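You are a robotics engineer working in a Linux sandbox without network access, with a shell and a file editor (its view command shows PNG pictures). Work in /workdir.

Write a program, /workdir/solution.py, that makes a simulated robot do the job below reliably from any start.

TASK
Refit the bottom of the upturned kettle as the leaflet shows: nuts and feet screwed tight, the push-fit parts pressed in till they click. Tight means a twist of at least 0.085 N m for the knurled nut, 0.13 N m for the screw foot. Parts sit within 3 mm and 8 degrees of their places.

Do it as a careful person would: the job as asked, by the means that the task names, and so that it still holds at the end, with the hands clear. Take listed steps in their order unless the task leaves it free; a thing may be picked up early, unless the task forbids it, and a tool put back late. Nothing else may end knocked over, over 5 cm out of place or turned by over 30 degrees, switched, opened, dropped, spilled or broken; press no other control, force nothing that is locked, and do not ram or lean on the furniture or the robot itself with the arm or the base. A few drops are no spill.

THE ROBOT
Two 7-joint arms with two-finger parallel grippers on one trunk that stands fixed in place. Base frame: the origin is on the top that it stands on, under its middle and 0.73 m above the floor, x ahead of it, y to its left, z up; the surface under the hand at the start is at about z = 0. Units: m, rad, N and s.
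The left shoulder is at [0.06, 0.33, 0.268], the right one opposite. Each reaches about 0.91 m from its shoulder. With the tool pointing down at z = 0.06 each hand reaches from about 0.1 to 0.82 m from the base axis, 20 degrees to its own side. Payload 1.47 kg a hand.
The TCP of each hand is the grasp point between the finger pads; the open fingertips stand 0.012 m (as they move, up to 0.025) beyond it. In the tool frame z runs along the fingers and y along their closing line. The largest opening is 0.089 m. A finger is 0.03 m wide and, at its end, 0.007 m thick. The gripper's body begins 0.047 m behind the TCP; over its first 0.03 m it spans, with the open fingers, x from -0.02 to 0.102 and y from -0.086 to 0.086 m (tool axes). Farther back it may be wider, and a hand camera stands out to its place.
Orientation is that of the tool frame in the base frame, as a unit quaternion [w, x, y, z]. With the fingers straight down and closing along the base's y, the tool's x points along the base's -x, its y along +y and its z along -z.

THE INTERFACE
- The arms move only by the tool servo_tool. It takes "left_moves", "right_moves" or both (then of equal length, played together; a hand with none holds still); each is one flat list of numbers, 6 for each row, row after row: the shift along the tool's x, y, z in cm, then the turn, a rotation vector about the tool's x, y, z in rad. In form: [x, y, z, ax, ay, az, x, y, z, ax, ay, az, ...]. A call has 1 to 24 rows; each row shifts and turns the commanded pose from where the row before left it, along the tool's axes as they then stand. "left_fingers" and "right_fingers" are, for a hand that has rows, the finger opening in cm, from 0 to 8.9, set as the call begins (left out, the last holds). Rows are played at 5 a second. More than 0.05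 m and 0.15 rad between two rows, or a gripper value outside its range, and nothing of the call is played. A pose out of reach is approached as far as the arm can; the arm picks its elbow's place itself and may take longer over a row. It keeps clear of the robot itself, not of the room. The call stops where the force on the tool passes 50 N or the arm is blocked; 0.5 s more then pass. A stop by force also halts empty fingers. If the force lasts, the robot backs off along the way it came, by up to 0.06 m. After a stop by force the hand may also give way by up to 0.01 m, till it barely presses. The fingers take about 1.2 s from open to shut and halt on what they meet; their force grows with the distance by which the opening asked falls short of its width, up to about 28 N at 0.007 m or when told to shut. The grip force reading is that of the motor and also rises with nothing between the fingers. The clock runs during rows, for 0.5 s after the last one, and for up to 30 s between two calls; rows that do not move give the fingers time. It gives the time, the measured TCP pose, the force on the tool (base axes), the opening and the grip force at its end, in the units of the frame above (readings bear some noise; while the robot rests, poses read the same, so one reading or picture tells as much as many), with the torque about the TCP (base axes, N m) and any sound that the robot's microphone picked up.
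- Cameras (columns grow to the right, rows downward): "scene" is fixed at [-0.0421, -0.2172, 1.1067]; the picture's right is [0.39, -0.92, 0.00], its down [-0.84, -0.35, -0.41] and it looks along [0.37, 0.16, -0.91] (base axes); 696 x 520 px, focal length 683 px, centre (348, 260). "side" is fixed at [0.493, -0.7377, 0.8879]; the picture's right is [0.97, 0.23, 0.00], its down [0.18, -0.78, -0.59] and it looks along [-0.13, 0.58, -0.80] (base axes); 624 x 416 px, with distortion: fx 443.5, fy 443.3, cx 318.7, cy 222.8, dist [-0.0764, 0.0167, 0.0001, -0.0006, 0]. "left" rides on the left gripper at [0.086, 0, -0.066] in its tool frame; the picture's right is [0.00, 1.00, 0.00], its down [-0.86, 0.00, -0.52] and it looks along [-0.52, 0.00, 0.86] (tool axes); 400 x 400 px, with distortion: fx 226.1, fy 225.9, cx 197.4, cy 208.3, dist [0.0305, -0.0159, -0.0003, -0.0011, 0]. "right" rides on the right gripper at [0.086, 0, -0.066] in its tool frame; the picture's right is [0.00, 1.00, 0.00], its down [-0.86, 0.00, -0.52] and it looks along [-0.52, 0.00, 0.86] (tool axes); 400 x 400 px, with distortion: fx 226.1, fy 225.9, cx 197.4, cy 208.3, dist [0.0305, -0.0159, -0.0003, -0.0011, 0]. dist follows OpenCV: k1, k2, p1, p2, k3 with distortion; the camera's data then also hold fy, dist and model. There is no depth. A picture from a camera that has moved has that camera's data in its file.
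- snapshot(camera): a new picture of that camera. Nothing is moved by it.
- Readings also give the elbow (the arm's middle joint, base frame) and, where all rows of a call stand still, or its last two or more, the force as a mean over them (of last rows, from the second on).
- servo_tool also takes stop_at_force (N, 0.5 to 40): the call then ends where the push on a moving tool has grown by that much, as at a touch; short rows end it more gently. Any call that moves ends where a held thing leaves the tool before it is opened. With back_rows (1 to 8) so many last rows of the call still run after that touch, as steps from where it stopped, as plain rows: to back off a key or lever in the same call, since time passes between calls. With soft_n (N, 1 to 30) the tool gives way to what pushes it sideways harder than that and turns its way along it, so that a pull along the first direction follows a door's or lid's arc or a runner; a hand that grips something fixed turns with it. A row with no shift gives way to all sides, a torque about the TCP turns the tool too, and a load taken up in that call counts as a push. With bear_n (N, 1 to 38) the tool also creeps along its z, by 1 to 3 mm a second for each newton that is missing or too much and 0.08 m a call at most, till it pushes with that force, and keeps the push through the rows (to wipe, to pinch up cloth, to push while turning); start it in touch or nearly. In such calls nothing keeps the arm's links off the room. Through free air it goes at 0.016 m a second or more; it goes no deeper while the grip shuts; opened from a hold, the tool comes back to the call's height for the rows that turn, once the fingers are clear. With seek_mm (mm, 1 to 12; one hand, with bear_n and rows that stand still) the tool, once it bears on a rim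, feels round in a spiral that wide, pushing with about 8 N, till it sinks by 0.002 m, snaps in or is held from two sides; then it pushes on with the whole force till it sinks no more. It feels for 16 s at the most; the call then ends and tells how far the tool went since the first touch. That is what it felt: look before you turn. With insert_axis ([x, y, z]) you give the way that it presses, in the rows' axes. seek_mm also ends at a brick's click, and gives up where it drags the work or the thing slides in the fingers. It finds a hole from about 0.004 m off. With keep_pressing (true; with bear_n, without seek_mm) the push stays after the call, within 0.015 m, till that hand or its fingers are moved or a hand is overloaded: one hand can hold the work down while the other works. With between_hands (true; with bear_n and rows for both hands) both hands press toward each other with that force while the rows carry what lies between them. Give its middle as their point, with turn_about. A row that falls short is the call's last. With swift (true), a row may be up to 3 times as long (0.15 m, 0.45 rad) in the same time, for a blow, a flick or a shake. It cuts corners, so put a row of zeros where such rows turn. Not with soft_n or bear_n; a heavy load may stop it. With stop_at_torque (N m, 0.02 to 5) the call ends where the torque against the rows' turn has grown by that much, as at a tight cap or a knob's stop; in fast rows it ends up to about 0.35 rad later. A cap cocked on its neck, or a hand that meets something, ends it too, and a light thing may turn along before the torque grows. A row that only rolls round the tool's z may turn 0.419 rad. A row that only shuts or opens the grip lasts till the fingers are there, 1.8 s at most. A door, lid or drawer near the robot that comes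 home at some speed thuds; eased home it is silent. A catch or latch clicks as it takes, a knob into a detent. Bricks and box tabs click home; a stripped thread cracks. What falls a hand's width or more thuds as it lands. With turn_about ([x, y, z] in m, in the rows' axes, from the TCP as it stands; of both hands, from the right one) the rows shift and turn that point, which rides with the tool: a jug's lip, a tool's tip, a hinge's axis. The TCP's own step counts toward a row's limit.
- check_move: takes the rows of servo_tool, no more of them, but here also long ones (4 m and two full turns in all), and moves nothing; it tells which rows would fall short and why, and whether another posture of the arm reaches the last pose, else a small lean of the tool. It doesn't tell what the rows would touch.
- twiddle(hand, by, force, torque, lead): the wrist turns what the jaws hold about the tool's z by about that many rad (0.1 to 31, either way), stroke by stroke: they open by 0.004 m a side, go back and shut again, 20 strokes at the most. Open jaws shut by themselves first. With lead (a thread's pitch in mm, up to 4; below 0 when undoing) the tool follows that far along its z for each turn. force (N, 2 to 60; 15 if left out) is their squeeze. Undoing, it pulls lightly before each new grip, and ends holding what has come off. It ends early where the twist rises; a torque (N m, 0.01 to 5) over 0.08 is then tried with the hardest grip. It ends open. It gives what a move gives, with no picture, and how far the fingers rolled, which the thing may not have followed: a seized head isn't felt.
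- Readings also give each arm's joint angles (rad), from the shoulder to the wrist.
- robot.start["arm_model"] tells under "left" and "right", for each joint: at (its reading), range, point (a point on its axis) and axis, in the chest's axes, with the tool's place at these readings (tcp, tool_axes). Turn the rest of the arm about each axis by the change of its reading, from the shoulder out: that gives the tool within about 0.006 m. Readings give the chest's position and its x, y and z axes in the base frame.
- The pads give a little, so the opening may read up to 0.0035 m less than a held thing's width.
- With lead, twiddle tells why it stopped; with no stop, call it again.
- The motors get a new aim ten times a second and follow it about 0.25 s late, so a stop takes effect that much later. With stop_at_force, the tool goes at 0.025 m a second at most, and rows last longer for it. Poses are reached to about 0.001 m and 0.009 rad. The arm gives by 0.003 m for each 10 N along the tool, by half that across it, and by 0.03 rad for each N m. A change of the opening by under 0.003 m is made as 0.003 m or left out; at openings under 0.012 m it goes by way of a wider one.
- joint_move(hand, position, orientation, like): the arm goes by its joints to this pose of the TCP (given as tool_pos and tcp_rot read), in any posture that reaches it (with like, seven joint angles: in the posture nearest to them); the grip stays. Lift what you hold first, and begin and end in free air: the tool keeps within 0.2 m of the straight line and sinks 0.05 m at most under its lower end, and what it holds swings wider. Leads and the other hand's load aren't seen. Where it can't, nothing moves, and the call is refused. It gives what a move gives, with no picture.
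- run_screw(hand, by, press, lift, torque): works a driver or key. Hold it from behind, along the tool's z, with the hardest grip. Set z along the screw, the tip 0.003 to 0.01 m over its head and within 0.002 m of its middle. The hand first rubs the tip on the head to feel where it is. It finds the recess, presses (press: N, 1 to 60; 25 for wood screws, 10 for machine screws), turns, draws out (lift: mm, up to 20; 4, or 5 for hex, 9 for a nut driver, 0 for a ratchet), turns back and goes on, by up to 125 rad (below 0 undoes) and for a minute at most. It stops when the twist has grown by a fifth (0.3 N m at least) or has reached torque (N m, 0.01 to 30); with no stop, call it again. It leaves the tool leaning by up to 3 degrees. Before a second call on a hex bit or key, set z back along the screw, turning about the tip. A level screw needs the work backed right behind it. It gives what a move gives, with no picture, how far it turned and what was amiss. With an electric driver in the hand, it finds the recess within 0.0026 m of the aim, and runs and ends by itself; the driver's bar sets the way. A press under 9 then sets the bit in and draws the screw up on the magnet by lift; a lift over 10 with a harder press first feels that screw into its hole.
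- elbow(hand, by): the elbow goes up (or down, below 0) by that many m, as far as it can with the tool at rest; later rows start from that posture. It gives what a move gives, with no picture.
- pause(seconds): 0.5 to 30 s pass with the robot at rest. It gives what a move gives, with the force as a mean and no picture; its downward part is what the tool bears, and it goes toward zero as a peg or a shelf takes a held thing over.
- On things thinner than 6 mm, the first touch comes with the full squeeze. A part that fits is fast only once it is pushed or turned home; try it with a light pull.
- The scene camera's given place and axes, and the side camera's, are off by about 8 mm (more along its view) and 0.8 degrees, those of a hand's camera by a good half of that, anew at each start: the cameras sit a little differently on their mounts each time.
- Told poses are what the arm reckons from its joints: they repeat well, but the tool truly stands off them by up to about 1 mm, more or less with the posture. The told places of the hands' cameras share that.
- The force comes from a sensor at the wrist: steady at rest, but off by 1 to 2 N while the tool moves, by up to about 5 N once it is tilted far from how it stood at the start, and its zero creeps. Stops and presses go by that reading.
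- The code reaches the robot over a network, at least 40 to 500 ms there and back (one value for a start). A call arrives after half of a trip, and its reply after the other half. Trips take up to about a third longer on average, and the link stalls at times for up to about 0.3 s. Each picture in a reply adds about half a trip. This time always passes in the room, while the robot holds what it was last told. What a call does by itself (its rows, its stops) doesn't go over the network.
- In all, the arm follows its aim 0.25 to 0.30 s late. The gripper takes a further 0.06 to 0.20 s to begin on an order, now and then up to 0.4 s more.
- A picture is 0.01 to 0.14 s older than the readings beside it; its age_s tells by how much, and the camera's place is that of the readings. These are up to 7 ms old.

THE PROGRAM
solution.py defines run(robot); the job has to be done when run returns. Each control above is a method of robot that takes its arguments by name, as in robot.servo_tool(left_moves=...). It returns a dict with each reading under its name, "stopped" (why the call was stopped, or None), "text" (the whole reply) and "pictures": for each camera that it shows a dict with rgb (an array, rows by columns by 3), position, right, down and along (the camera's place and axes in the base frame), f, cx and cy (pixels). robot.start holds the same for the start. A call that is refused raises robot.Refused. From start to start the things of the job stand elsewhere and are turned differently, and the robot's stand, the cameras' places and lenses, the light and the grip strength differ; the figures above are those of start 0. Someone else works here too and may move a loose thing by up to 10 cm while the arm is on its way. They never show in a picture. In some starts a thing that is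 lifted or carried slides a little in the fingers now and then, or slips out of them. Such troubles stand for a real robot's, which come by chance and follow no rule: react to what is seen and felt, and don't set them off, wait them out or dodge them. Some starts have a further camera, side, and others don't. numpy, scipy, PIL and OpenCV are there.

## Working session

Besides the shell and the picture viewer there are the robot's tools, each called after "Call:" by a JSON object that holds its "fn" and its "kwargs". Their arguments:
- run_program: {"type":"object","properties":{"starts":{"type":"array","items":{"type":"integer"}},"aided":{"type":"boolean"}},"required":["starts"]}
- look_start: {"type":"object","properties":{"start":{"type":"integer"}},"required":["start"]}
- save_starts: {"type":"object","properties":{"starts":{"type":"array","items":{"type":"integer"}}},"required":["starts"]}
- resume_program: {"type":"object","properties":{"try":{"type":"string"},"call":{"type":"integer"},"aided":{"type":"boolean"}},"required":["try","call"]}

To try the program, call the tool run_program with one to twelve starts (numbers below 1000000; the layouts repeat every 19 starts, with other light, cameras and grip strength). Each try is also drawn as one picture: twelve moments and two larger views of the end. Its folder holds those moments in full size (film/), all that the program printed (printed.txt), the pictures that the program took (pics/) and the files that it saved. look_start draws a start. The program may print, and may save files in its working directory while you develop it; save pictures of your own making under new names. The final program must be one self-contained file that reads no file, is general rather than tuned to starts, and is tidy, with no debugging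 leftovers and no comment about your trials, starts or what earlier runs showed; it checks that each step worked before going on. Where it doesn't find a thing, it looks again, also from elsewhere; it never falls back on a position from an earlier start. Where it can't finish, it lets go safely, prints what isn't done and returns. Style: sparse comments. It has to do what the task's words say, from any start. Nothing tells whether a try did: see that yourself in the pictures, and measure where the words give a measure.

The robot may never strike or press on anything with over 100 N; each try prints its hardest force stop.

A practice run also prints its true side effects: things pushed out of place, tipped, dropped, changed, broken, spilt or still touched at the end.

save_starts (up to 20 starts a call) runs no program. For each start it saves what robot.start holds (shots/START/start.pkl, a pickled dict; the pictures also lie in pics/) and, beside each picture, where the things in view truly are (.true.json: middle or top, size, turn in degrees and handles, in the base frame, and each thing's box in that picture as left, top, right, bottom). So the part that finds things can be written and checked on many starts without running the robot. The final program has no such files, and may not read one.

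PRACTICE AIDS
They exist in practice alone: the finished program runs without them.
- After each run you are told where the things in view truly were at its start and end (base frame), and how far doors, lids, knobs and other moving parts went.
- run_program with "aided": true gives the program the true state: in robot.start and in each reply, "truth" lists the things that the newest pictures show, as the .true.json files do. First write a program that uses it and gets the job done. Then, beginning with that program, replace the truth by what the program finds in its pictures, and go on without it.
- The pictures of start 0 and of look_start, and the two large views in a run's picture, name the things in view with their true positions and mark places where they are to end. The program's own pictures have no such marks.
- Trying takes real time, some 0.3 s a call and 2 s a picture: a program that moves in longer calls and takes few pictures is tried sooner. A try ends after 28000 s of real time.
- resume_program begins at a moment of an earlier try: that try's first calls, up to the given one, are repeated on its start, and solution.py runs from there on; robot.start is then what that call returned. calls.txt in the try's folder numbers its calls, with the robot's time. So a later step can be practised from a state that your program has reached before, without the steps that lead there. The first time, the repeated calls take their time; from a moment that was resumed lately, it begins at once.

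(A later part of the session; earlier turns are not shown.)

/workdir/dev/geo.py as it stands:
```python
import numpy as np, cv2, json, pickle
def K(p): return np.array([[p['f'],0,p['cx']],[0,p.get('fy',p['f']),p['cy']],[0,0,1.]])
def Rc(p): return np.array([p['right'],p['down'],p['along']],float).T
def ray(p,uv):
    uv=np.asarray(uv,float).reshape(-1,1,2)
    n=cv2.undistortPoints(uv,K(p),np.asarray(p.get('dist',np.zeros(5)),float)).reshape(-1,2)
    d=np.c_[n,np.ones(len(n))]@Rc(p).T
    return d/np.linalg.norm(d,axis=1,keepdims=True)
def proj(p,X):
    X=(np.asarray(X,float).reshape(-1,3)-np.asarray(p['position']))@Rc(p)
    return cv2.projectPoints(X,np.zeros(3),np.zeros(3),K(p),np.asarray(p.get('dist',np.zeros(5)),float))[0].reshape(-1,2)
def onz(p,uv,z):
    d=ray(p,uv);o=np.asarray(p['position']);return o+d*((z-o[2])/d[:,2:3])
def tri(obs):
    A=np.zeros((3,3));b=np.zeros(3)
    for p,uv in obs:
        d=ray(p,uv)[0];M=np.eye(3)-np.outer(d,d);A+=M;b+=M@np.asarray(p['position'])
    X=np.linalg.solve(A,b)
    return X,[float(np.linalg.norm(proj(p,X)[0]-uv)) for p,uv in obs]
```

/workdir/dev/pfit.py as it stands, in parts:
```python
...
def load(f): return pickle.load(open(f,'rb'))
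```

View /workdir/start0/pics/000_scene.png

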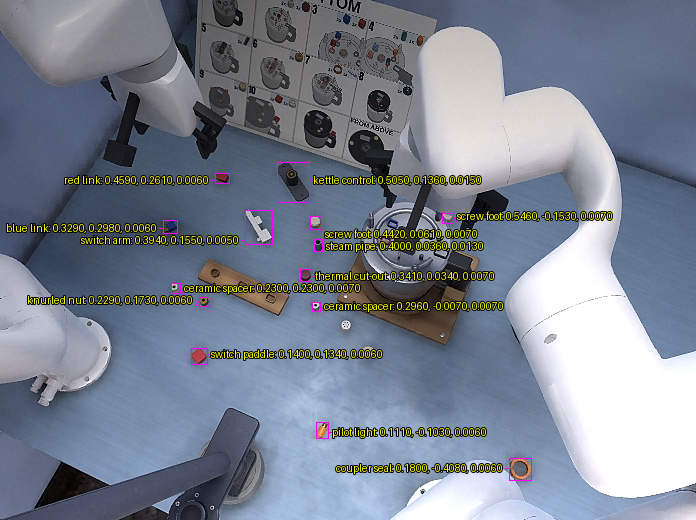

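```bash
cd /workdir; ls runs/002_start0 runs/003_start0 runs/005_start0 runs/006_start0 pics; cat dev/t2.py dev/t3.py dev/t5.py; cat solution.py | tail -50
```

```text
pics:

runs/002_start0:
calls.txt
film
film.png
ket0.pkl
ket0.png
ket1.pkl
ket1.png
ket2.pkl
ket2.png
ket3.pkl
ket3.png
ket4.pkl
ket4.png
leaf0.pkl
leaf0.png
leaf1.pkl
leaf1.png
leaf2.pkl
leaf2.png
leaf3.pkl
leaf3.png
leaf4.pkl
leaf4.png
leaf5.pkl
leaf5.png
leaf6.pkl
leaf6.png
leaf7.pkl
leaf7.png
leaf8.pkl
leaf8.png
pics
printed.txt
solution.py

runs/003_start0:
arm0.pkl
arm0.png
arm1.pkl
arm1.png
arm2.pkl
arm2.png
arm3.pkl
arm3.png
arm4.pkl
arm4.png
blue0.pkl
blue0.png
blue1.pkl
blue1.png
blue2.pkl
blue2.png
blue3.pkl
blue3.png
calls.txt
film
film.png
hold0.pkl
hold0.png
hold1.pkl
hold1.png
hold2.pkl
hold2.png
hold3.pkl
hold3.png
ket0.pkl
ket0.png
ket1.pkl
ket1.png
ket2.pkl
ket2.png
ket3.pkl
ket3.png
ket4.pkl
ket4.png
ket5.pkl
ket5.png
ket6.pkl
ket6.png
ket7.pkl
ket7.png
pad0.pkl
pad0.png
pad1.pkl
pad1.png
pad2.pkl
pad2.png
pad3.pkl
pad3.png
pics
printed.txt
red0.pkl
red0.png
red1.pkl
red1.png
red2.pkl
red2.png
red3.pkl
red3.png
solution.py

runs/005_start0:
calls.txt
film
film.png
ket0.pkl
ket0.png
ket1.pkl
ket1.png
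ket10.pkl
ket10.png
ket2.pkl
ket2.png
ket3.pkl
ket3.png
ket4.pkl
ket4.png
ket5.pkl
ket5.png
ket6.pkl
ket6.png
ket7.pkl
ket7.png
ket8.pkl
ket8.png
ket9.pkl
ket9.png
pics
printed.txt
sc0.pkl
sc0.png
sd0.pkl
sd0.png
settle0.pkl
settle0.png
settle1.pkl
settle1.png
settle2.pkl
settle2.png
settle3.pkl
settle3.png
shut.pkl
shut.png
solution.py
touch.pkl
touch.png
w2.pkl
w2.png
w3.pkl
w3.png
w4.5.pkl
w4.5.png
w6.pkl
w6.png
w8.9.pkl
w8.9.png

runs/006_start0:
calls.txt
cover0.pkl
cover0.png
cover1.pkl
cover1.png
cover2.pkl
cover2.png
cover3.pkl
cover3.png
cover4.pkl
cover4.png
ctrl0.pkl
ctrl0.png
ctrl1.pkl
ctrl1.png
ctrl2.pkl
ctrl2.png
film
film.png
grip0.pkl
grip0.png
grip1.pkl
grip1.png
grip2.pkl
grip2.png
grip3.pkl
grip3.png
nut0.pkl
nut0.png
nut1.pkl
nut1.png
nut2.pkl
nut2.png
pad0.pkl
pad0.png
pad1.pkl
pad1.png
pad2.pkl
pad2.png
pics
pilot0.pkl
pilot0.png
pilot1.pkl
pilot1.png
pilot2.pkl
pilot2.png
pipe0.pkl
pipe0.png
pipe1.pkl
pipe1.png
pipe2.pkl
pipe2.png
pole0.pkl
pole0.png
pole1.pkl
pole1.png
pole2.pkl
pole2.png
printed.txt
seal0.pkl
seal0.png
solution.py
vent0.pkl
vent0.png
vent1.pkl
vent1.png
vent2.pkl
vent2.png
from pfit import *
P=[load(f'../runs/003_start0/ket{j}.pkl') for j in range(8)]+[load(f'../runs/002_start0/ket{j}.pkl') for j in range(1,5)]
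c=load('c0.pkl'); cal=nudge(c[:6]); pose=frame(rz(-np.pi/2),[0.405,-0.1213,0.151])
par=dict(D=137,D2=146,z2=-3,lu=-31,lv=15,la=15,lb=11.5,lai=11,lbi=7.5,lh=7,ru=56,ra=21,rb=15,rai=17,rbi=11,rh=7,pu=31,pv=21.5,pd=13,pdi=9,ph=6,cd=22,cdi=19,ch=3,su=31,sv=-21,sd=6,sh=14,tv=35,td=4,th=24,R=62,Pd=10,Ph=33,Qd=5,Qh=45)
def build(p):
    g=type('o',(),p);L=[cyl(g.D2,-30,g.z2),cyl(g.D,g.z2,0)]
    for s in(-1,1): L+=[box(g.la,g.lb,0,g.lh,g.lu,s*g.lv,3),box(g.lai,g.lbi,0,g.lh+.01,g.lu,s*g.lv,1,1)]
    L+=[box(g.ra,g.rb,0,g.rh,g.ru,0,3),box(g.rai,g.rbi,0,g.rh+.01,g.ru,0,1,1),cyl(g.pd,0,g.ph,g.pu,g.pv),cyl(g.pdi,0,g.ph+.01,g.pu,g.pv,1),cyl(g.cd,0,g.ch),cyl(g.cdi,0,g.ch+.01,cut=1),cyl(g.sd,0,g.sh,g.su,g.sv),cyl(g.td,0,g.th,0,g.tv),cyl(g.td,0,g.th,0,-g.tv)]
    for a in(60,180,300):
        x,y=g.R*np.cos(np.radians(a)),g.R*np.sin(np.radians(a)); L+=[cyl(g.Pd,0,g.Ph,x,y),cyl(g.Qd,g.Ph,g.Qh,x,y)]
    return model(*L)
ns=[80,80]+[20]*10+[15]*9
use=lambda I:~((I[:,0]<2)&(I[:,1]!=1))
par,pose,cal=pfit(P,build,par,list(par),pose,cal,ns,draw=[0,6,3,9],use=use,crop=280)
pickle.dump((par,pose,cal),open('k0.pkl','wb'))
cv2.imwrite('/tmp/a.png',np.vstack([np.hstack(pfit.ims[:2]),np.hstack(pfit.ims[2:])]))
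from pfit import *
import sys
P=[load(f'../runs/005_start0/ket{j}.pkl') for j in range(11)]
exec(open('t2.py').read().split('def build')[1].split('par,pose,cal=pfit')[0].join(['def build','']))
par,pose,cal=load('k0.pkl')
par.update(lh=5,ph=5,rh=5,ch=3,la=15,lb=11,lai=11,lbi=7,pd=13,pdi=9,cd=23,cdi=19)
cal=nudge(np.array([0,-0.007,0.003,0,0,0]))
from scipy.optimize import minimize
# coarse: maximise edge strength
par,pose,cal=pfit(P,build,par,[],pose,cal,ns,use=use,iters=(6,5,4,3,2))
par,pose,cal=pfit(P,build,par,list(par),pose,cal,ns,draw=[0,2,5,9],use=use,crop=280,iters=(2,1.5,1.5,1.5))
pickle.dump((par,pose,cal),open('k1.pkl','wb'))
print([round(float(np.median(np.abs(r))),2) for r in pfit.raw])
cv2.imwrite('/tmp/a.png',np.vstack([np.hstack(pfit.ims[:2]),np.hstack(pfit.ims[2:])]))
from pfit import *
import geo
par,pose,cal=load('k1.pkl')
def rect(v,z,x0,x1,y0,y1,r,T=np.eye(4),step=0.05):
    X,Y=np.meshgrid(np.arange(x0,x1,r),np.arange(y0,y1,r),indexing='ij')
    uv=v.project(xf(T,np.stack([X,Y,0*X+z],-1))).astype(np.float32)
    im=cv2.remap(v.rgb[:,:,::-1].copy(),uv[...,0],uv[...,1],cv2.INTER_CUBIC); im=(255*(im/255.)**0.7).astype(np.uint8)
    for x in np.arange(np.ceil(x0/step)*step,x1,step): k=int((x-x0)/r); im[k,::4]=(0,255,0); cv2.putText(im,f'{x*1000:.0f}',(0,k),0,0.4,(0,0,255))
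    for y in np.arange(np.ceil(y0/step)*step,y1,step): k=int((y-y0)/r); im[::4,k]=(0,255,0); cv2.putText(im,f'{y*1000:.0f}',(k,10),0,0.4,(0,0,255))
    return im
if __name__=='__main__':
    a=rect(View(load('../runs/006_start0/grip0.pkl'),cal),0,0.0,0.75,0.0,0.75,0.00125)
    b=rect(View(load('../runs/002_start0/ket0.pkl'),cal),0,0.15,0.9,-0.45,0.3,0.00125)
    c=rect(View(load('../runs/006_start0/pole0.pkl'),cal),0,-0.15,0.45,-0.4,0.2,0.001)
    cv2.imwrite('/tmp/a.png',np.hstack([a[:600,:600],b[:600,:600],c[:600,:600]]))
    L=[load(f'../runs/002_start0/leaf{i}.pkl') for i in range(9)]
    def g(i,x,y): return (L[i],np.array([399-((x-600*(i%3))/1.5),399-((y-600*(i//3))/1.5)]))
    print('top left',geo.tri([g(0,122,202),g(3,118,605)]))
    print('top right',geo.tri([g(2,1694,199),g(5,1694,622)]))
    print('bottom left',geo.onz(*g(6,93,1662),0.0),'bottom right',geo.onz(*g(8,1739,1638),0.0))
    import pickle
    ims=[]
    for i,cam,box in((4,'scene',(0,130,230,360)),(7,'scene',(80,350,130,330)),(8,'scene',(100,520,80,330)),(3,'scene',(230,440,220,430))):
        im=pickle.load(open(f'../shots/{i}/start.pkl','rb'))['pictures'][cam]['rgb'][:,:,::-1]
        if i==4: box=(200,420,0,220)
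        if i==7: box=(150,370,90,310)
        if i==8: box=(280,520,80,320)
        if i==3: box=(130,400,180,450)
        ims.append(cv2.resize((255*(im[box[0]:box[1],box[2]:box[3]]/255.)**0.6).astype(np.uint8),(450,450),interpolation=cv2.INTER_CUBIC))
    cv2.imwrite('/tmp/a.png',np.vstack([cv2.imread('/tmp/a.png'),np.hstack(ims)]))
            if r['stopped']: print('STOP',r['stopped']); break
        return r
    def cam_to(s,h,c,Rt,**k):
        return s.go(h,[(np.array(c)-Rt@CAM_P,Rt)],**k)
    def snap(s,cam,name=None):
        r=s.call('snapshot',camera=cam); p=r['pictures'][cam]
        if name: 
            d=dict(p); d['state']={k:v for k,v in s.last.items() if k not in('pictures','text')}
            pickle.dump(d,open(name+'.pkl','wb')); cv2.imwrite(name+'.png',p['rgb'][:,:,::-1])
        return p
def quat(R):
    q=Rot.from_matrix(R).as_quat(); return [float(q[3]),*map(float,q[:3])]
def run(robot):
    b=Bot(robot)
    def st(h,t=''): print(t,b.last['time_s'],b.last[h+'_tool_pos'],b.last[h+'_joint angles'],b.last['stopped'])
    def jm(h,p,R,like=None):
        k={} if like is None else dict(like=like)
        try: r=b.call('joint_move',hand=h,position=[float(x) for x in p],orientation=quat(R),**k); st(h,'jm'); return r
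        except robot.Refused as e: print('refused',e)
    def shot(h,n): b.call('pause',seconds=0.5); b.snap(h,n)
    def views(h,name,c,yaws,tilt=0.0,z=0.045,off=0.035):
        for j,yaw in enumerate(yaws):
            R=rz(yaw)@ry(tilt)@DOWN
            p=np.array([c[0],c[1],z])-R[:,0]*off*np.array([1,1,0])
            p0,R0=b.pose(h); way=[]
            if j==0: way=[([p0[0],p0[1],max(p0[2],0.1)],R0),([p[0],p[1],max(p0[2],0.1)],R)]
            b.go(h,way+[(p,R)]); st(h); shot(h,f'{name}{j}')
    # gripper seen by the other hand
    R=rz(np.pi/2)@ry(-0.9)@DOWN
    jm('right',np.array([0.3,-0.2,0.36])-R@CAM_P,R,[0.3,-0.6,0,2.4,0,1,-2.5])
    for j,(yaw,w) in enumerate([(0,1.2),(np.pi/2,1.2),(np.pi/2,8.9),(np.pi,8.9)]):
        jm('left',[0.33,0.05,0.28],rz(yaw)@DOWN,[0,-0.5,0.6,2.2,0.3,1.4,-2.2+yaw])
        b.call('servo_tool',left_moves=[0]*6,left_fingers=w); shot('right',f'grip{j}')
    jm('left',[0.38,0.22,0.25],rz(1.5)@DOWN,[0,-0.5,0.3,2.2,0.3,1.4,-1])
    jm('right',[0.26,-0.1,0.25],rz(-np.pi)@DOWN,[0.6,-0.5,0.3,2.4,0.3,1.2,0.5]); shot('right','pole0')
    jm('right',[0.2,0.0,0.16],rz(-np.pi)@DOWN); shot('right','pole1')
    jm('right',[0.2,-0.12,0.14],rz(-np.pi-0.7)@DOWN); shot('right','pole2')
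    views('right','pilot',[0.111,-0.103],[-2.4,-3.2,-4.0],z=0.035,off=0.03)
    views('right','vent',[0.28,-0.065],[0.0,-0.8,-1.4],z=0.035,off=0.03)
    b.go('right',[([0.25,-0.1,0.28],rz(-1.4)@DOWN)])
    jm('right',[0.434,-0.388,0.28],DOWN)
    views('right','cover',[0.434,-0.388],[0,-1.2,-2.4,-3.6,-4.8],z=0.11,off=0.03)
    views('right','seal',[0.18,-0.408],[-3.14],z=0.08,off=0.1,tilt=-0.2)
    b.go('right',[([0.35,-0.35,0.28],rz(-3.14)@DOWN)])
    views('left','ctrl',[0.505,0.136],[1.5,0.7,0],z=0.06,off=0.0)
    views('left','pipe',[0.41,0.05],[0,0.5,-0.3],z=0.05,off=0.02)
    views('left','nut',[0.23,0.2],[2.4,3.2,4.0],z=0.04,off=0.04)
    b.go('left',[([0.36,0.2,0.25],rz(3)@DOWN)])
    jm('right',[0.25,-0.05,0.28],rz(-3.14)@DOWN)
    views('right','pad',[0.14,0.134],[-2.6,-3.4,-4.2],z=0.035,off=0.035)
```

```bash
cd /workdir; cat shots/0/pics/000_scene.true.json | head -120; ls shots/0/pics; python3 -c "
import pickle
s=pickle.load(open('shots/0/start.pkl','rb'))
for k,v in s.items():
    if k not in('pictures','text'): print(k,v)
print(s['text'])
"
```

```text
{"time_s": 0.0, "things": [{"name": "thermal cut-out", "centre": [0.341, 0.034, 0.007], "size": [0.018, 0.018, 0.013], "yaw": 96.0, "tilt": 0, "foot_top_z": [0.0, 0.013], "box": [300, 269, 311, 281]}, {"name": "kettle control", "centre": [0.505, 0.136, 0.015], "size": [0.028, 0.086, 0.029], "yaw": -36.0, "tilt": 0, "foot_top_z": [0.0, 0.029], "box": [277, 162, 309, 202]}, {"name": "ceramic spacer", "centre": [0.23, 0.23, 0.007], "size": [0.012, 0.012, 0.014], "yaw": 144.0, "tilt": 0, "foot_top_z": [0.0, 0.014], "box": [171, 283, 180, 293]}, {"name": "ceramic spacer", "centre": [0.296, -0.007, 0.007], "size": [0.012, 0.012, 0.014], "yaw": 106.0, "tilt": 0, "foot_top_z": [0.0, 0.014], "box": [312, 302, 320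, 311]}, {"name": "steam pipe", "centre": [0.4, 0.036, 0.013], "size": [0.012, 0.012, 0.026], "yaw": -5.0, "tilt": 0, "foot_top_z": [0.0, 0.026], "box": [314, 239, 322, 251]}, {"name": "coupler seal", "centre": [0.18, -0.408, 0.006], "size": [0.031, 0.031, 0.011], "yaw": -16.0, "tilt": 0, "foot_top_z": [0.0, 0.011], "box": [509, 458, 531, 480]}, {"name": "bottom cover", "centre": [0.434, -0.388, 0.022], "size": [0.147, 0.147, 0.044], "yaw": 106.0, "tilt": 0, "foot_top_z": [0.0, 0.045]}, {"name": "knurled nut", "centre": [0.601, -0.087, 0.006], "size": [0.014, 0.014, 0.011], "yaw": -82.0, "tilt": 0, "foot_top_z": [0.0, 0.011]}, {"name": "knurled nut", "centre": [0.229, 0.173, 0.006], "size": [0.014, 0.014, 0.011], "yaw": 2.0, "tilt": 0, "foot_top_z": [0.0, 0.011], "box": [199, 297, 209, 306]}, {"name": "red link", "centre": [0.459, 0.261, 0.006], "size": [0.014, 0.012, 0.023], "yaw": 6.0, "tilt": 90, "foot_top_z": [0.0, 0.012], "box": [215, 173, 229, 183]}, {"name": "blue link", "centre": [0.329, 0.298, 0.006], "size": [0.014, 0.012, 0.023], "yaw": 57.0, "tilt": 90, "foot_top_z": [0.0, 0.012], "box": [163, 220, 177, 233]}, {"name": "pilot light", "centre": [0.111, -0.103, 0.006], "size": [0.012, 0.012, 0.024], "yaw": 177.0, "tilt": 91, "foot_top_z": [0.0, 0.012], "box": [316, 422, 328, 438]}, {"name": "switch arm", "centre": [0.394, 0.155, 0.005], "size": [0.072, 0.01, 0.025], "yaw": -126.0, "tilt": 90, "foot_top_z": [0.0, 0.01], "box": [245, 210, 272, 244]}, {"name": "switch paddle", "centre": [0.14, 0.134, 0.006], "size": [0.02, 0.02, 0.012], "yaw": 155.0, "tilt": 0, "foot_top_z": [0.0, 0.012], "box": [191, 348, 207, 364]}, {"name": "screw foot", "centre": [0.442, 0.061, 0.007], "size": [0.019, 0.019, 0.014], "yaw": 136.0, "tilt": 0, "foot_top_z": [0.0, 0.015], "box": [310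, 216, 321, 229]}, {"name": "screw foot", "centre": [0.546, -0.153, 0.007], "size": [0.019, 0.019, 0.014], "yaw": -35.0, "tilt": 0, "foot_top_z": [0.0, 0.015], "box": [442, 213, 453, 223]}]}000_left.json
000_left.png
000_left.true.json
000_right.json
000_right.png
000_right.true.json
000_scene.json
000_scene.png
000_scene.true.json
000_side.json
000_side.png
000_side.true.json
stopped None
time_s 0.0
left_tool_pos [0.3381, 0.1974, 0.3464]
left_tcp_rot [0.0, 0.0, 1.0, 0.0]
left_ft_force [0.0, 0.0, 0.0]
left_torque [0.0, 0.0, 0.0]
left_gripper_width 0.0888
left_gripper_force 0.0
left_joint angles [0.49, -0.576, -0.033, 2.224, -0.017, 1.494, -2.677]
left_elbow [-0.0411, 0.386, 0.542]
right_tool_pos [0.361, -0.1517, 0.3563]
right_tcp_rot [0.0, 0.0, 1.0, -0.001]
right_ft_force [0.0, 0.0, 0.0]
right_torque [0.0, 0.0, 0.0]
right_gripper_width 0.0888
right_gripper_force 0.0
right_joint angles [1.012, -0.466, -0.361, 2.086, -0.161, 1.499, -2.442]
right_elbow [0.0289, -0.414, 0.552]
chest position [0.0001, 0.0001, 0.2681]
chest axes [[1.0, -0.0002, 0.0], [0.0002, 1.0, 0.0], [0.0, 0.0, 1.0]]
arm_model {'left': {'at': [0.49026, -0.57561, -0.03246, 2.22285, -0.01763, 1.49453, -2.67751], 'range': [[-3.05433, 3.05433], [-2.02458, 2.05949], [-3.05433, 3.05433], [-0.05236, 3.15905], [-3.05433, 3.05433], [-1.65806, 3.10669], [-3.05433, 3.05433]], 'point': [[0.06, 0.33, 0.0], [0.06, 0.33, 0.0], [-0.0807, 0.4051, 0.2458], [-0.0411, 0.3859, 0.2744], [0.2702, 0.2315, 0.3254], [0.2702, 0.2315, 0.3254], [0.3381, 0.1974, 0.2284]], 'axis': [[0.0, 0.0, -1.0], [0.4709, 0.8822, 0.0], [0.4802, -0.2563, -0.8389], [0.4467, 0.8945, -0.0176], [-0.8914, 0.4466, 0.0766], [0.448, 0.8941, 0.0], [0.0003, -0.0002, 1.0]], 'slides': [False, False, False, False, False, False, False], 'tcp': [0.338, 0.1975, 0.0786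], 'tool_axes': [[-1.0, 0.0005, 0.0003], [0.0005, 1.0, 0.0002], [-0.0003, 0.0002, -1.0]]}, 'right': {'at': [1.01264, -0.46618, -0.36111, 2.0848, -0.16022, 1.49871, -2.44241], 'range': [[-3.05433, 3.05433], [-2.02458, 2.05949], [-3.05433, 3.05433], [-0.05236, 3.15905], [-3.05433, 3.05433], [-1.65806, 3.10669], [-3.05433, 3.05433]], 'point': [[0.06, -0.33, 0.0], [0.06, -0.33, 0.0], [-0.0098, -0.4417, 0.2618], [0.0292, -0.4143, 0.2838], [0.3029, -0.2004, 0.3351], [0.3029, -0.2004, 0.3351], [0.361, -0.1515, 0.238]], 'axis': [[0.0, 0.0, 1.0], [-0.8482, 0.5297, 0.0], [-0.2381, -0.3812, 0.8933], [-0.6264, 0.7632, 0.1588], [0.7634, 0.6417, -0.0731], [-0.6435, 0.7655, -0.0003], [-0.0006, -0.0009, -1.0]], 'slides': [False, False, False, False, False, False, False], 'tcp': [0.361, -0.1517, 0.0882], 'tool_axes': [[-1.0, 0.0001, 0.0006], [0.0001, 1.0, -0.0009], [-0.0006, -0.0009, -1.0]]}}
time_s: 0.0
left_tool_pos: [0.3381, 0.1974, 0.3464]
left_tcp_rot: [0.0, 0.0, 1.0, 0.0]
left_ft_force: [0.0, 0.0, 0.0]
left_torque: [0.0, 0.0, 0.0]
left_gripper_width: 0.0888
left_gripper_force: 0.0
left_joint angles: [0.49, -0.576, -0.033, 2.224, -0.017, 1.494, -2.677]
left_elbow: [-0.0411, 0.386, 0.542]
right_tool_pos: [0.361, -0.1517, 0.3563]
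right_tcp_rot: [0.0, 0.0, 1.0, -0.001]
right_ft_force: [0.0, 0.0, 0.0]
right_torque: [0.0, 0.0, 0.0]
right_gripper_width: 0.0888
right_gripper_force: 0.0
right_joint angles: [1.012, -0.466, -0.361, 2.086, -0.161, 1.499, -2.442]
right_elbow: [0.0289, -0.414, 0.552]
chest position: [0.0001, 0.0001, 0.2681]
chest axes: [[1.0, -0.0002, 0.0], [0.0002, 1.0, 0.0], [0.0, 0.0, 1.0]]
```

```bash
cd /workdir; python3 -c "
import cv2,numpy as np
L=[cv2.imread(f'runs/002_start0/leaf{i}.png')[::-1,::-1] for i in range(9)]
L=[cv2.resize(a,(600,600),interpolation=cv2.INTER_CUBIC) for a in L]
cv2.imwrite('/tmp/a.png',np.vstack([np.hstack(L[3:6]),np.hstack(L[6:9])]))
"
```

```text
(no output)
```

View /tmp/a.png

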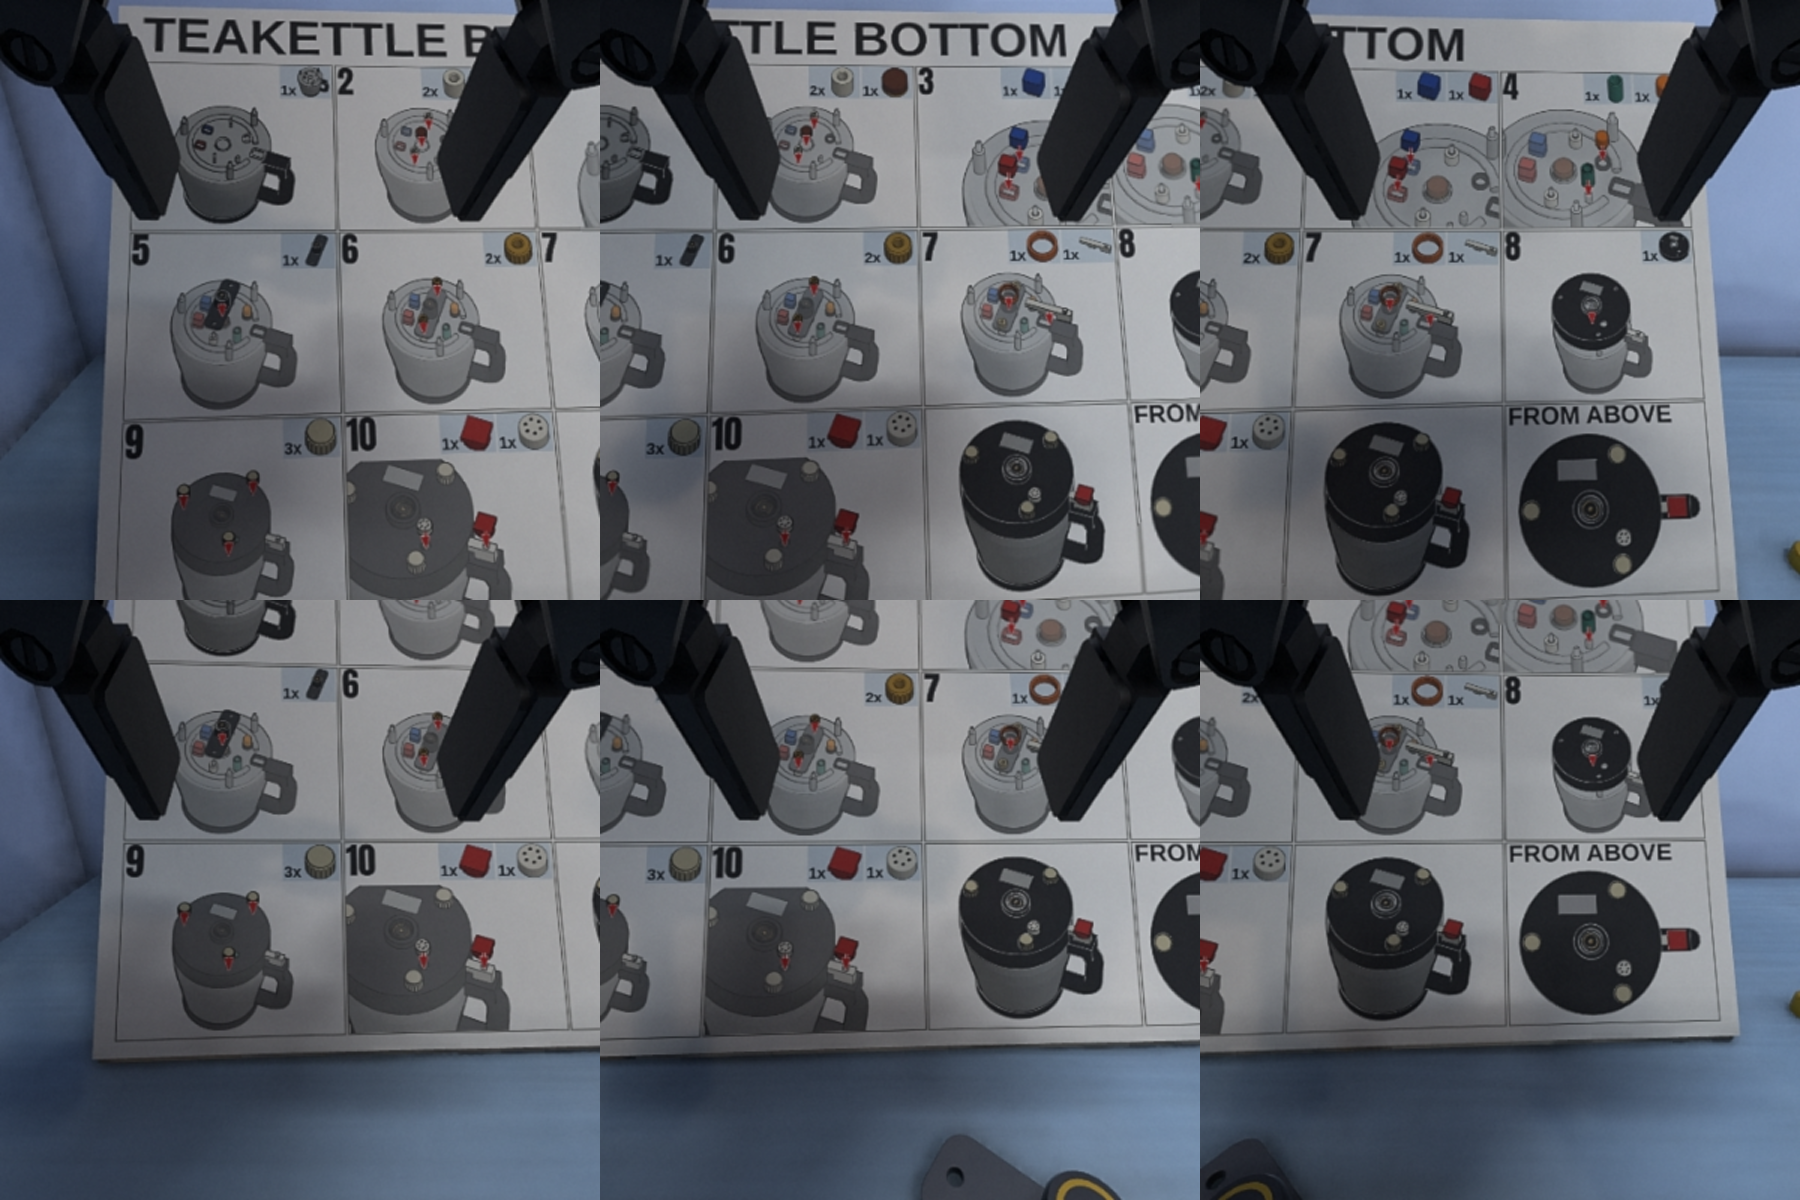

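```bash
cd /workdir; cat > dev/mont.py <<'E'
import cv2,numpy as np,sys
def mont(files,cols=4,size=450,crop=None,gamma=0.75,out='/tmp/a.png'):
    L=[]
    for f in files:
        a=cv2.imread(f) if isinstance(f,str) else f
        if crop: a=a[crop[1]:crop[3],crop[0]:crop[2]]
        a=(255*(a/255.)**gamma).astype(np.uint8)
        a=cv2.resize(a,(size,int(size*a.shape[0]/a.shape[1])),interpolation=cv2.INTER_CUBIC)
        if isinstance(f,str): cv2.putText(a,f.split('/')[-1][:-4],(4,14),0,0.5,(0,255,0),1)
        L.append(a)
    while len(L)%cols: L.append(np.zeros_like(L[0]))
    cv2.imwrite(out,np.vstack([np.hstack(L[i:i+cols]) for i in range(0,len(L),cols)]))
if __name__=='__main__':
    import argparse
    p=argparse.ArgumentParser();p.add_argument('f',nargs='+');p.add_argument('-c',type=int,default=4);p.add_argument('-s',type=int,default=450);p.add_argument('-k',type=str);p.add_argument('-g',type=float,default=0.75);p.add_argument('-o',default='/tmp/a.png')
    a=p.parse_args();mont(a.f,a.c,a.s,eval(a.k) if a.k else None,a.g,a.o)
E
python3 dev/mont.py runs/003_start0/{arm0,arm2,red0,red2,hold0,hold2}.png runs/006_start0/{pilot0,pilot2,pad0,cover3,cover4,ctrl1,pipe1,nut2,vent0}.png runs/005_start0/ket0.png -c 4 -s 450
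```

```text
(no output)
```

View /tmp/a.png

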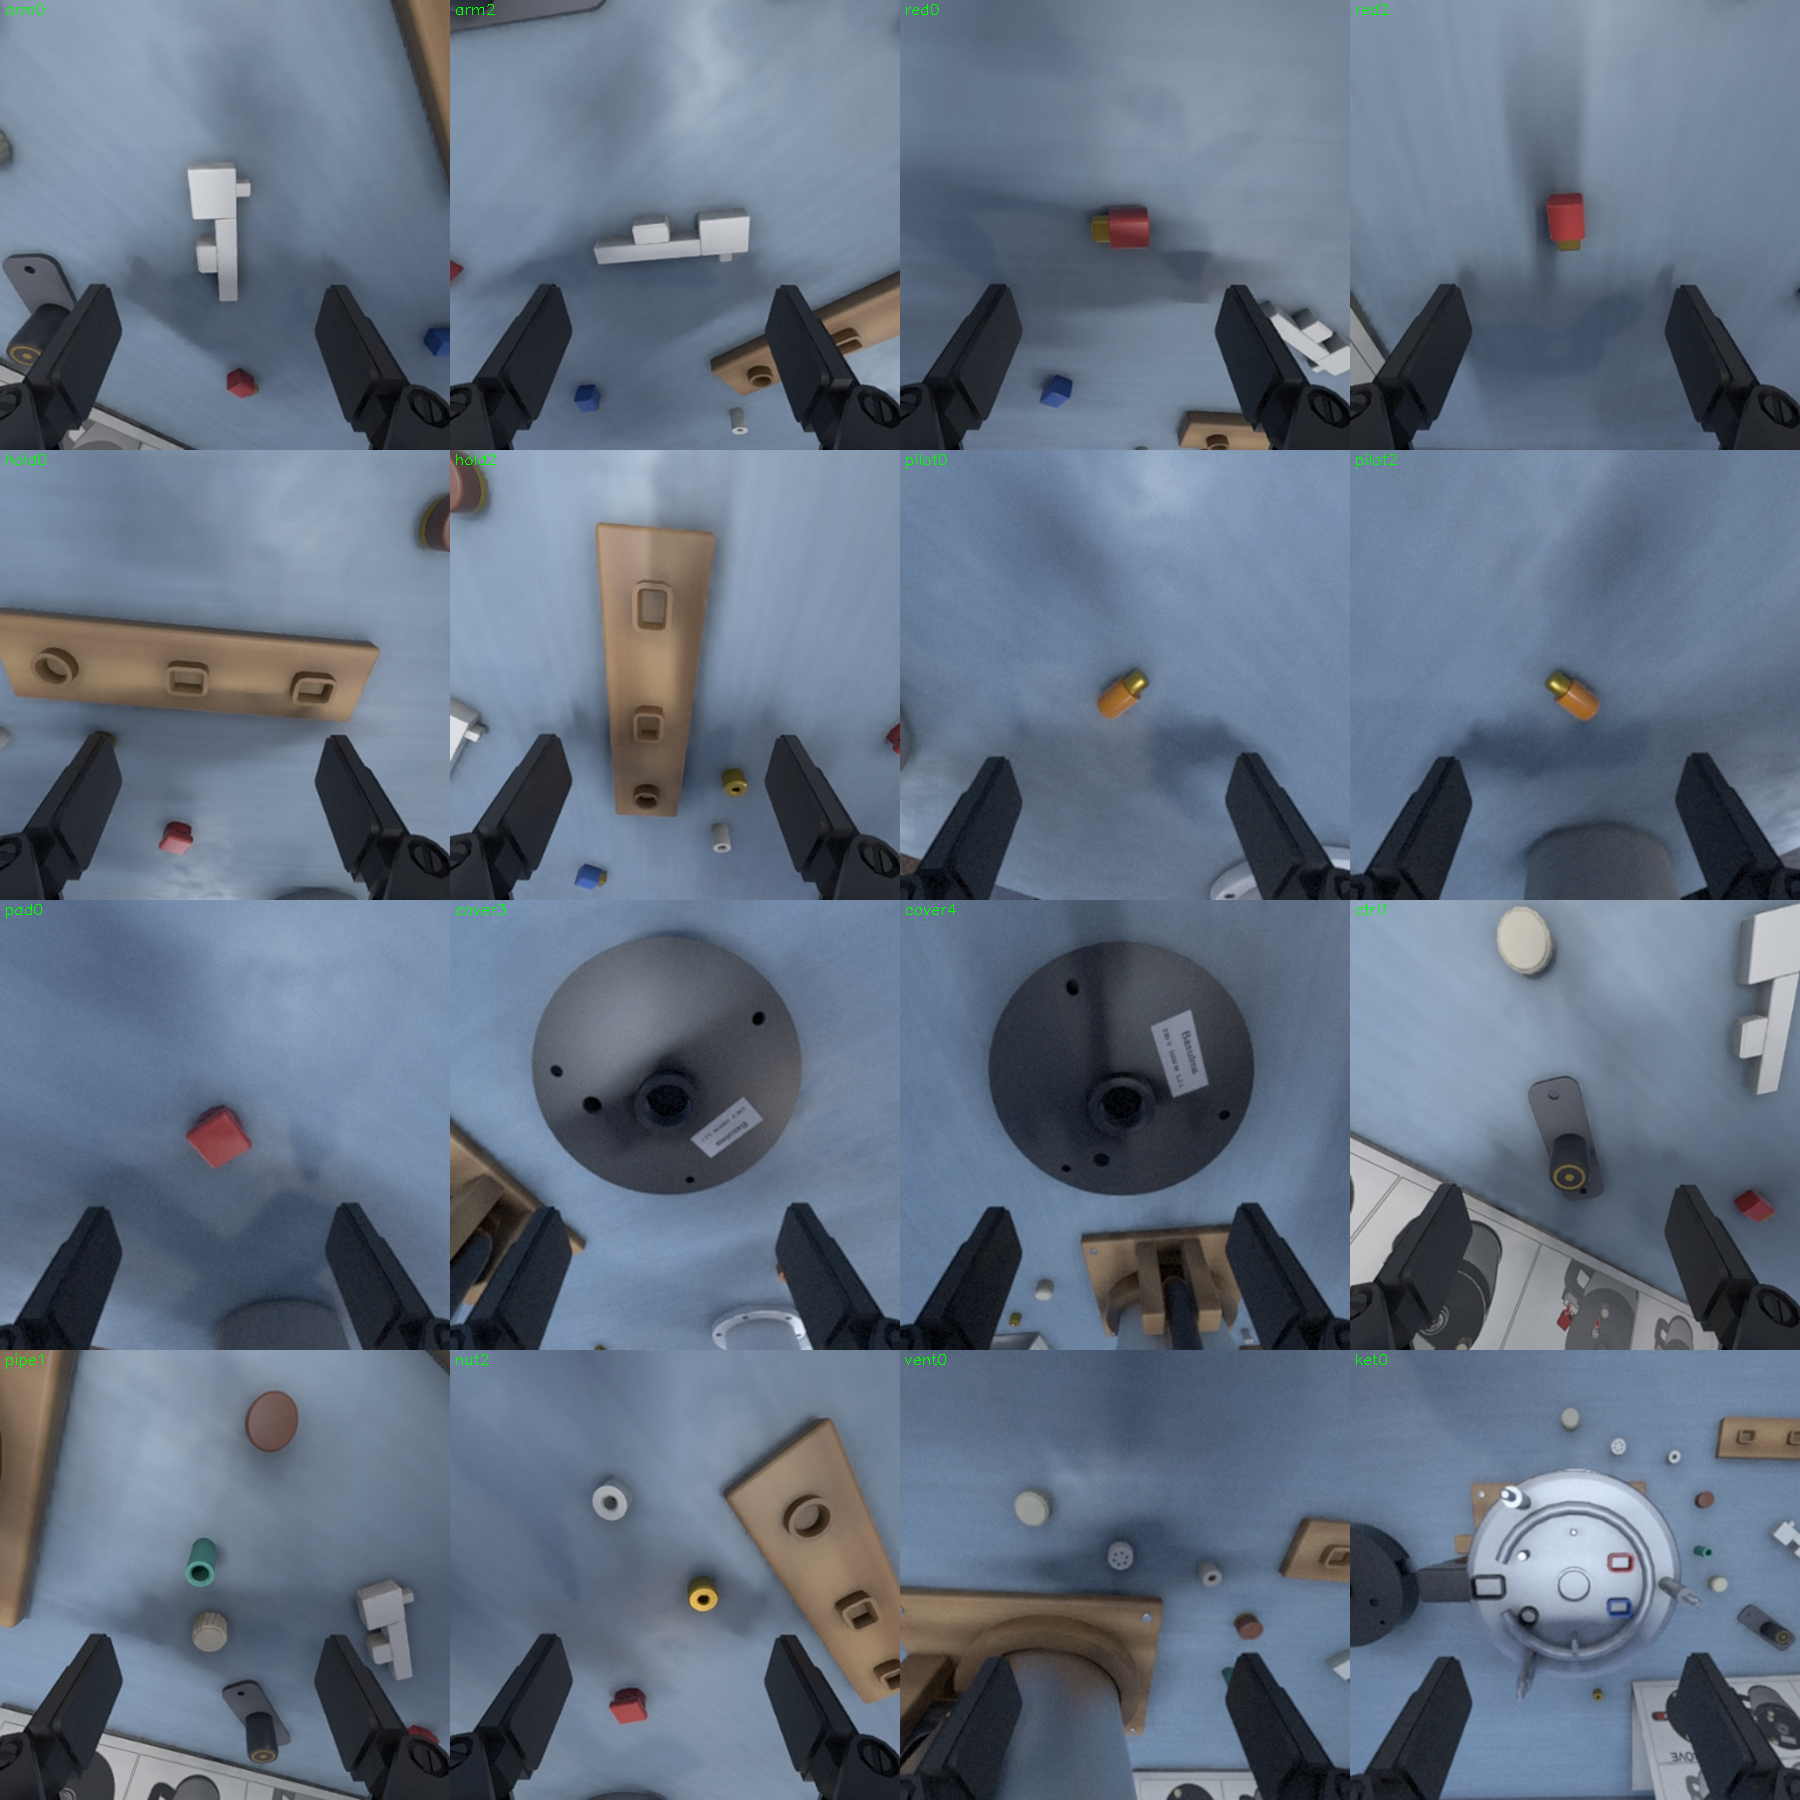

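```bash
cd /workdir; cat runs/006_start0/printed.txt | cut -c1-170 | head -70; python3 - <<'E'
import pickle,cv2,numpy as np,sys
sys.path.insert(0,'dev')
from mont import mont
L=[]
for i in range(19):
    s=pickle.load(open(f'shots/{i}/start.pkl','rb'))
    a=s['pictures']['scene']['rgb'][:,:,::-1].copy()
    cv2.putText(a,str(i),(10,40),0,1.4,(0,255,255),3)
    L.append(a)
mont(L,5,380,gamma=0.9)
E
```

```text
jm 4.0 [0.3002, -0.0955, 0.3864] [0.407, -0.295, -0.248, 2.169, -2.264, -1.234, -1.705] None
jm 5.5 [0.3299, 0.0499, 0.2802] [0.164, -0.36, 0.557, 2.192, 0.194, 1.264, -2.51] None
jm 11.5 [0.3299, 0.0497, 0.2799] [0.274, -0.339, 0.463, 2.196, 0.157, 1.255, -0.908] None
jm 14.4 [0.33, 0.0498, 0.28] [0.274, -0.339, 0.463, 2.194, 0.157, 1.255, -0.909] None
jm 20.8 [0.3298, 0.0498, 0.2797] [0.213, -0.349, 0.513, 2.194, 0.18, 1.258, 0.646] None
jm 25.9 [0.3797, 0.2201, 0.2496] [0.361, -0.464, -0.026, 2.421, -0.012, 1.185, -1.299] None
jm 30.0 [0.2592, -0.0998, 0.2497] [0.475, -0.625, 0.316, 2.505, 0.192, 1.244, 0.674] None
jm 32.5 [0.1996, -0.0002, 0.1598] [0.675, -0.318, 0.487, 2.536, 0.18, 0.901, 1.031] None
jm 35.3 [0.1996, -0.1203, 0.1397] [0.588, -0.744, 0.424, 2.887, 0.339, 0.977, 1.419] None
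 40.2 [0.0886, -0.1237, 0.0358] [1.197, -0.517, 0.393, 3.149, 0.4, 0.511, 0.445] None
 43.3 [0.0815, -0.101, 0.0355] [1.044, -0.428, 0.611, 3.067, 0.538, 0.494, 1.187] None
 46.5 [0.0912, -0.0803, 0.0337] [0.806, -0.36, 0.812, 2.986, 0.586, 0.482, 1.913] None
 52.2 [0.3044, -0.0662, 0.0999] [-0.67, -1.143, 1.389, 2.506, 1.169, 1.33, 3.06] None
 54.4 [0.3041, -0.0664, 0.1002] [-0.668, -1.14, 1.388, 2.508, 1.166, 1.326, 3.058] None
 56.6 [0.3041, -0.0664, 0.1002] [-0.668, -1.14, 1.388, 2.508, 1.166, 1.326, 3.058] None
jm 59.9 [0.3272, -0.0837, 0.1292] [-0.742, -1.056, 1.309, 2.47, 1.066, 1.346, 2.991] stopped (right hand): the force on the tool passed its limit at 60 N (the readings ar
STOP stopped in row 4 (right hand): the force on the tool passed its limit at 65 N (the readings are from after the stop); the commanded pose is now the measured one
 61.2 [0.3298, -0.105, 0.1289] [-0.744, -1.051, 1.283, 2.51, 1.051, 1.333, 2.951] stopped in row 4 (right hand): the force on the tool passed its limit at 65 N (the readi
STOP stopped in row 3 (right hand): the force on the tool passed its limit at 59 N (the readings are from after the stop); the commanded pose is now the measured one
 63.7 [0.3394, -0.135, 0.1254] [-0.787, -1.059, 1.271, 2.55, 1.047, 1.318, 3.0] stopped in row 3 (right hand): the force on the tool passed its limit at 59 N (the reading
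STOP stopped in row 3 (right hand): the force on the tool passed its limit at 53 N (the readings are from after the stop); the commanded pose is now the measured one
 66.1 [0.3361, -0.1339, 0.1262] [-0.81, -1.216, 1.264, 2.553, 1.131, 1.435, 3.03] stopped in row 3 (right hand): the force on the tool passed its limit at 53 N (the readi
 72.2 [0.4057, -0.3759, 0.1094] [-1.148, -0.375, 1.037, 2.613, 0.461, 0.792, -0.017] None
 75.9 [0.437, -0.3589, 0.1095] [-1.447, -0.496, 1.365, 2.499, 0.653, 0.871, 1.089] None
 81.3 [0.1516, -0.398, 0.1082] [-0.023, -1.511, -0.639, 3.161, -0.611, 1.653, 0.311] None
 87.8 [0.5054, 0.136, 0.0592] [0.38, 0.314, 0.031, 2.173, -0.016, 0.656, -1.22] None
 91.0 [0.5054, 0.1365, 0.0604] [0.25, 0.312, 0.162, 2.176, -0.087, 0.656, -1.965] None
 94.1 [0.504, 0.1364, 0.06] [0.129, 0.321, 0.284, 2.175, -0.145, 0.665, -2.63] None
 97.2 [0.4299, 0.0495, 0.0505] [0.318, 0.29, 0.325, 2.265, -0.148, 0.604, -2.393] None
 100.0 [0.4273, 0.0598, 0.0501] [0.379, 0.264, 0.251, 2.295, -0.117, 0.593, -1.915] None
 103.0 [0.4299, 0.0438, 0.0502] [0.269, 0.309, 0.389, 2.248, -0.202, 0.616, -2.641] None
STOP stopped in row 18 (left hand): the arm was blocked (forearm on something outside); the commanded pose is now the measured one
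 109.9 [0.2709, 0.1689, 0.0972] [0.737, -0.497, -0.091, 2.915, -0.077, 0.731, -0.899] stopped in row 18 (left hand): the arm was blocked (forearm on something outside); t
STOP stopped in row 1 (left hand): the arm was blocked (forearm on something outside); the commanded pose is now the measured one
 112.2 [0.2719, 0.1712, 0.0968] [0.815, -0.499, -0.188, 2.913, -0.154, 0.738, -0.841] stopped in row 1 (left hand): the arm was blocked (forearm on something outside); th
 117.8 [0.2041, 0.1689, 0.0395] [0.555, -0.504, 0.445, 3.119, 0.435, 0.527, 1.429] None
jm 123.7 [0.2503, -0.0503, 0.2797] [0.862, -0.48, 0.091, 2.344, 0.045, 1.276, 0.929] None
 126.8 [0.1099, 0.1159, 0.0352] [1.082, 0.297, 0.367, 2.32, -0.199, 0.557, 1.061] None
 130.1 [0.106, 0.143, 0.0353] [1.246, 0.351, 0.225, 2.22, -0.143, 0.586, 1.838] None
 133.4 [0.1229, 0.1644, 0.0348] [1.4, 0.4, 0.044, 2.133, -0.023, 0.609, 2.519] None
```

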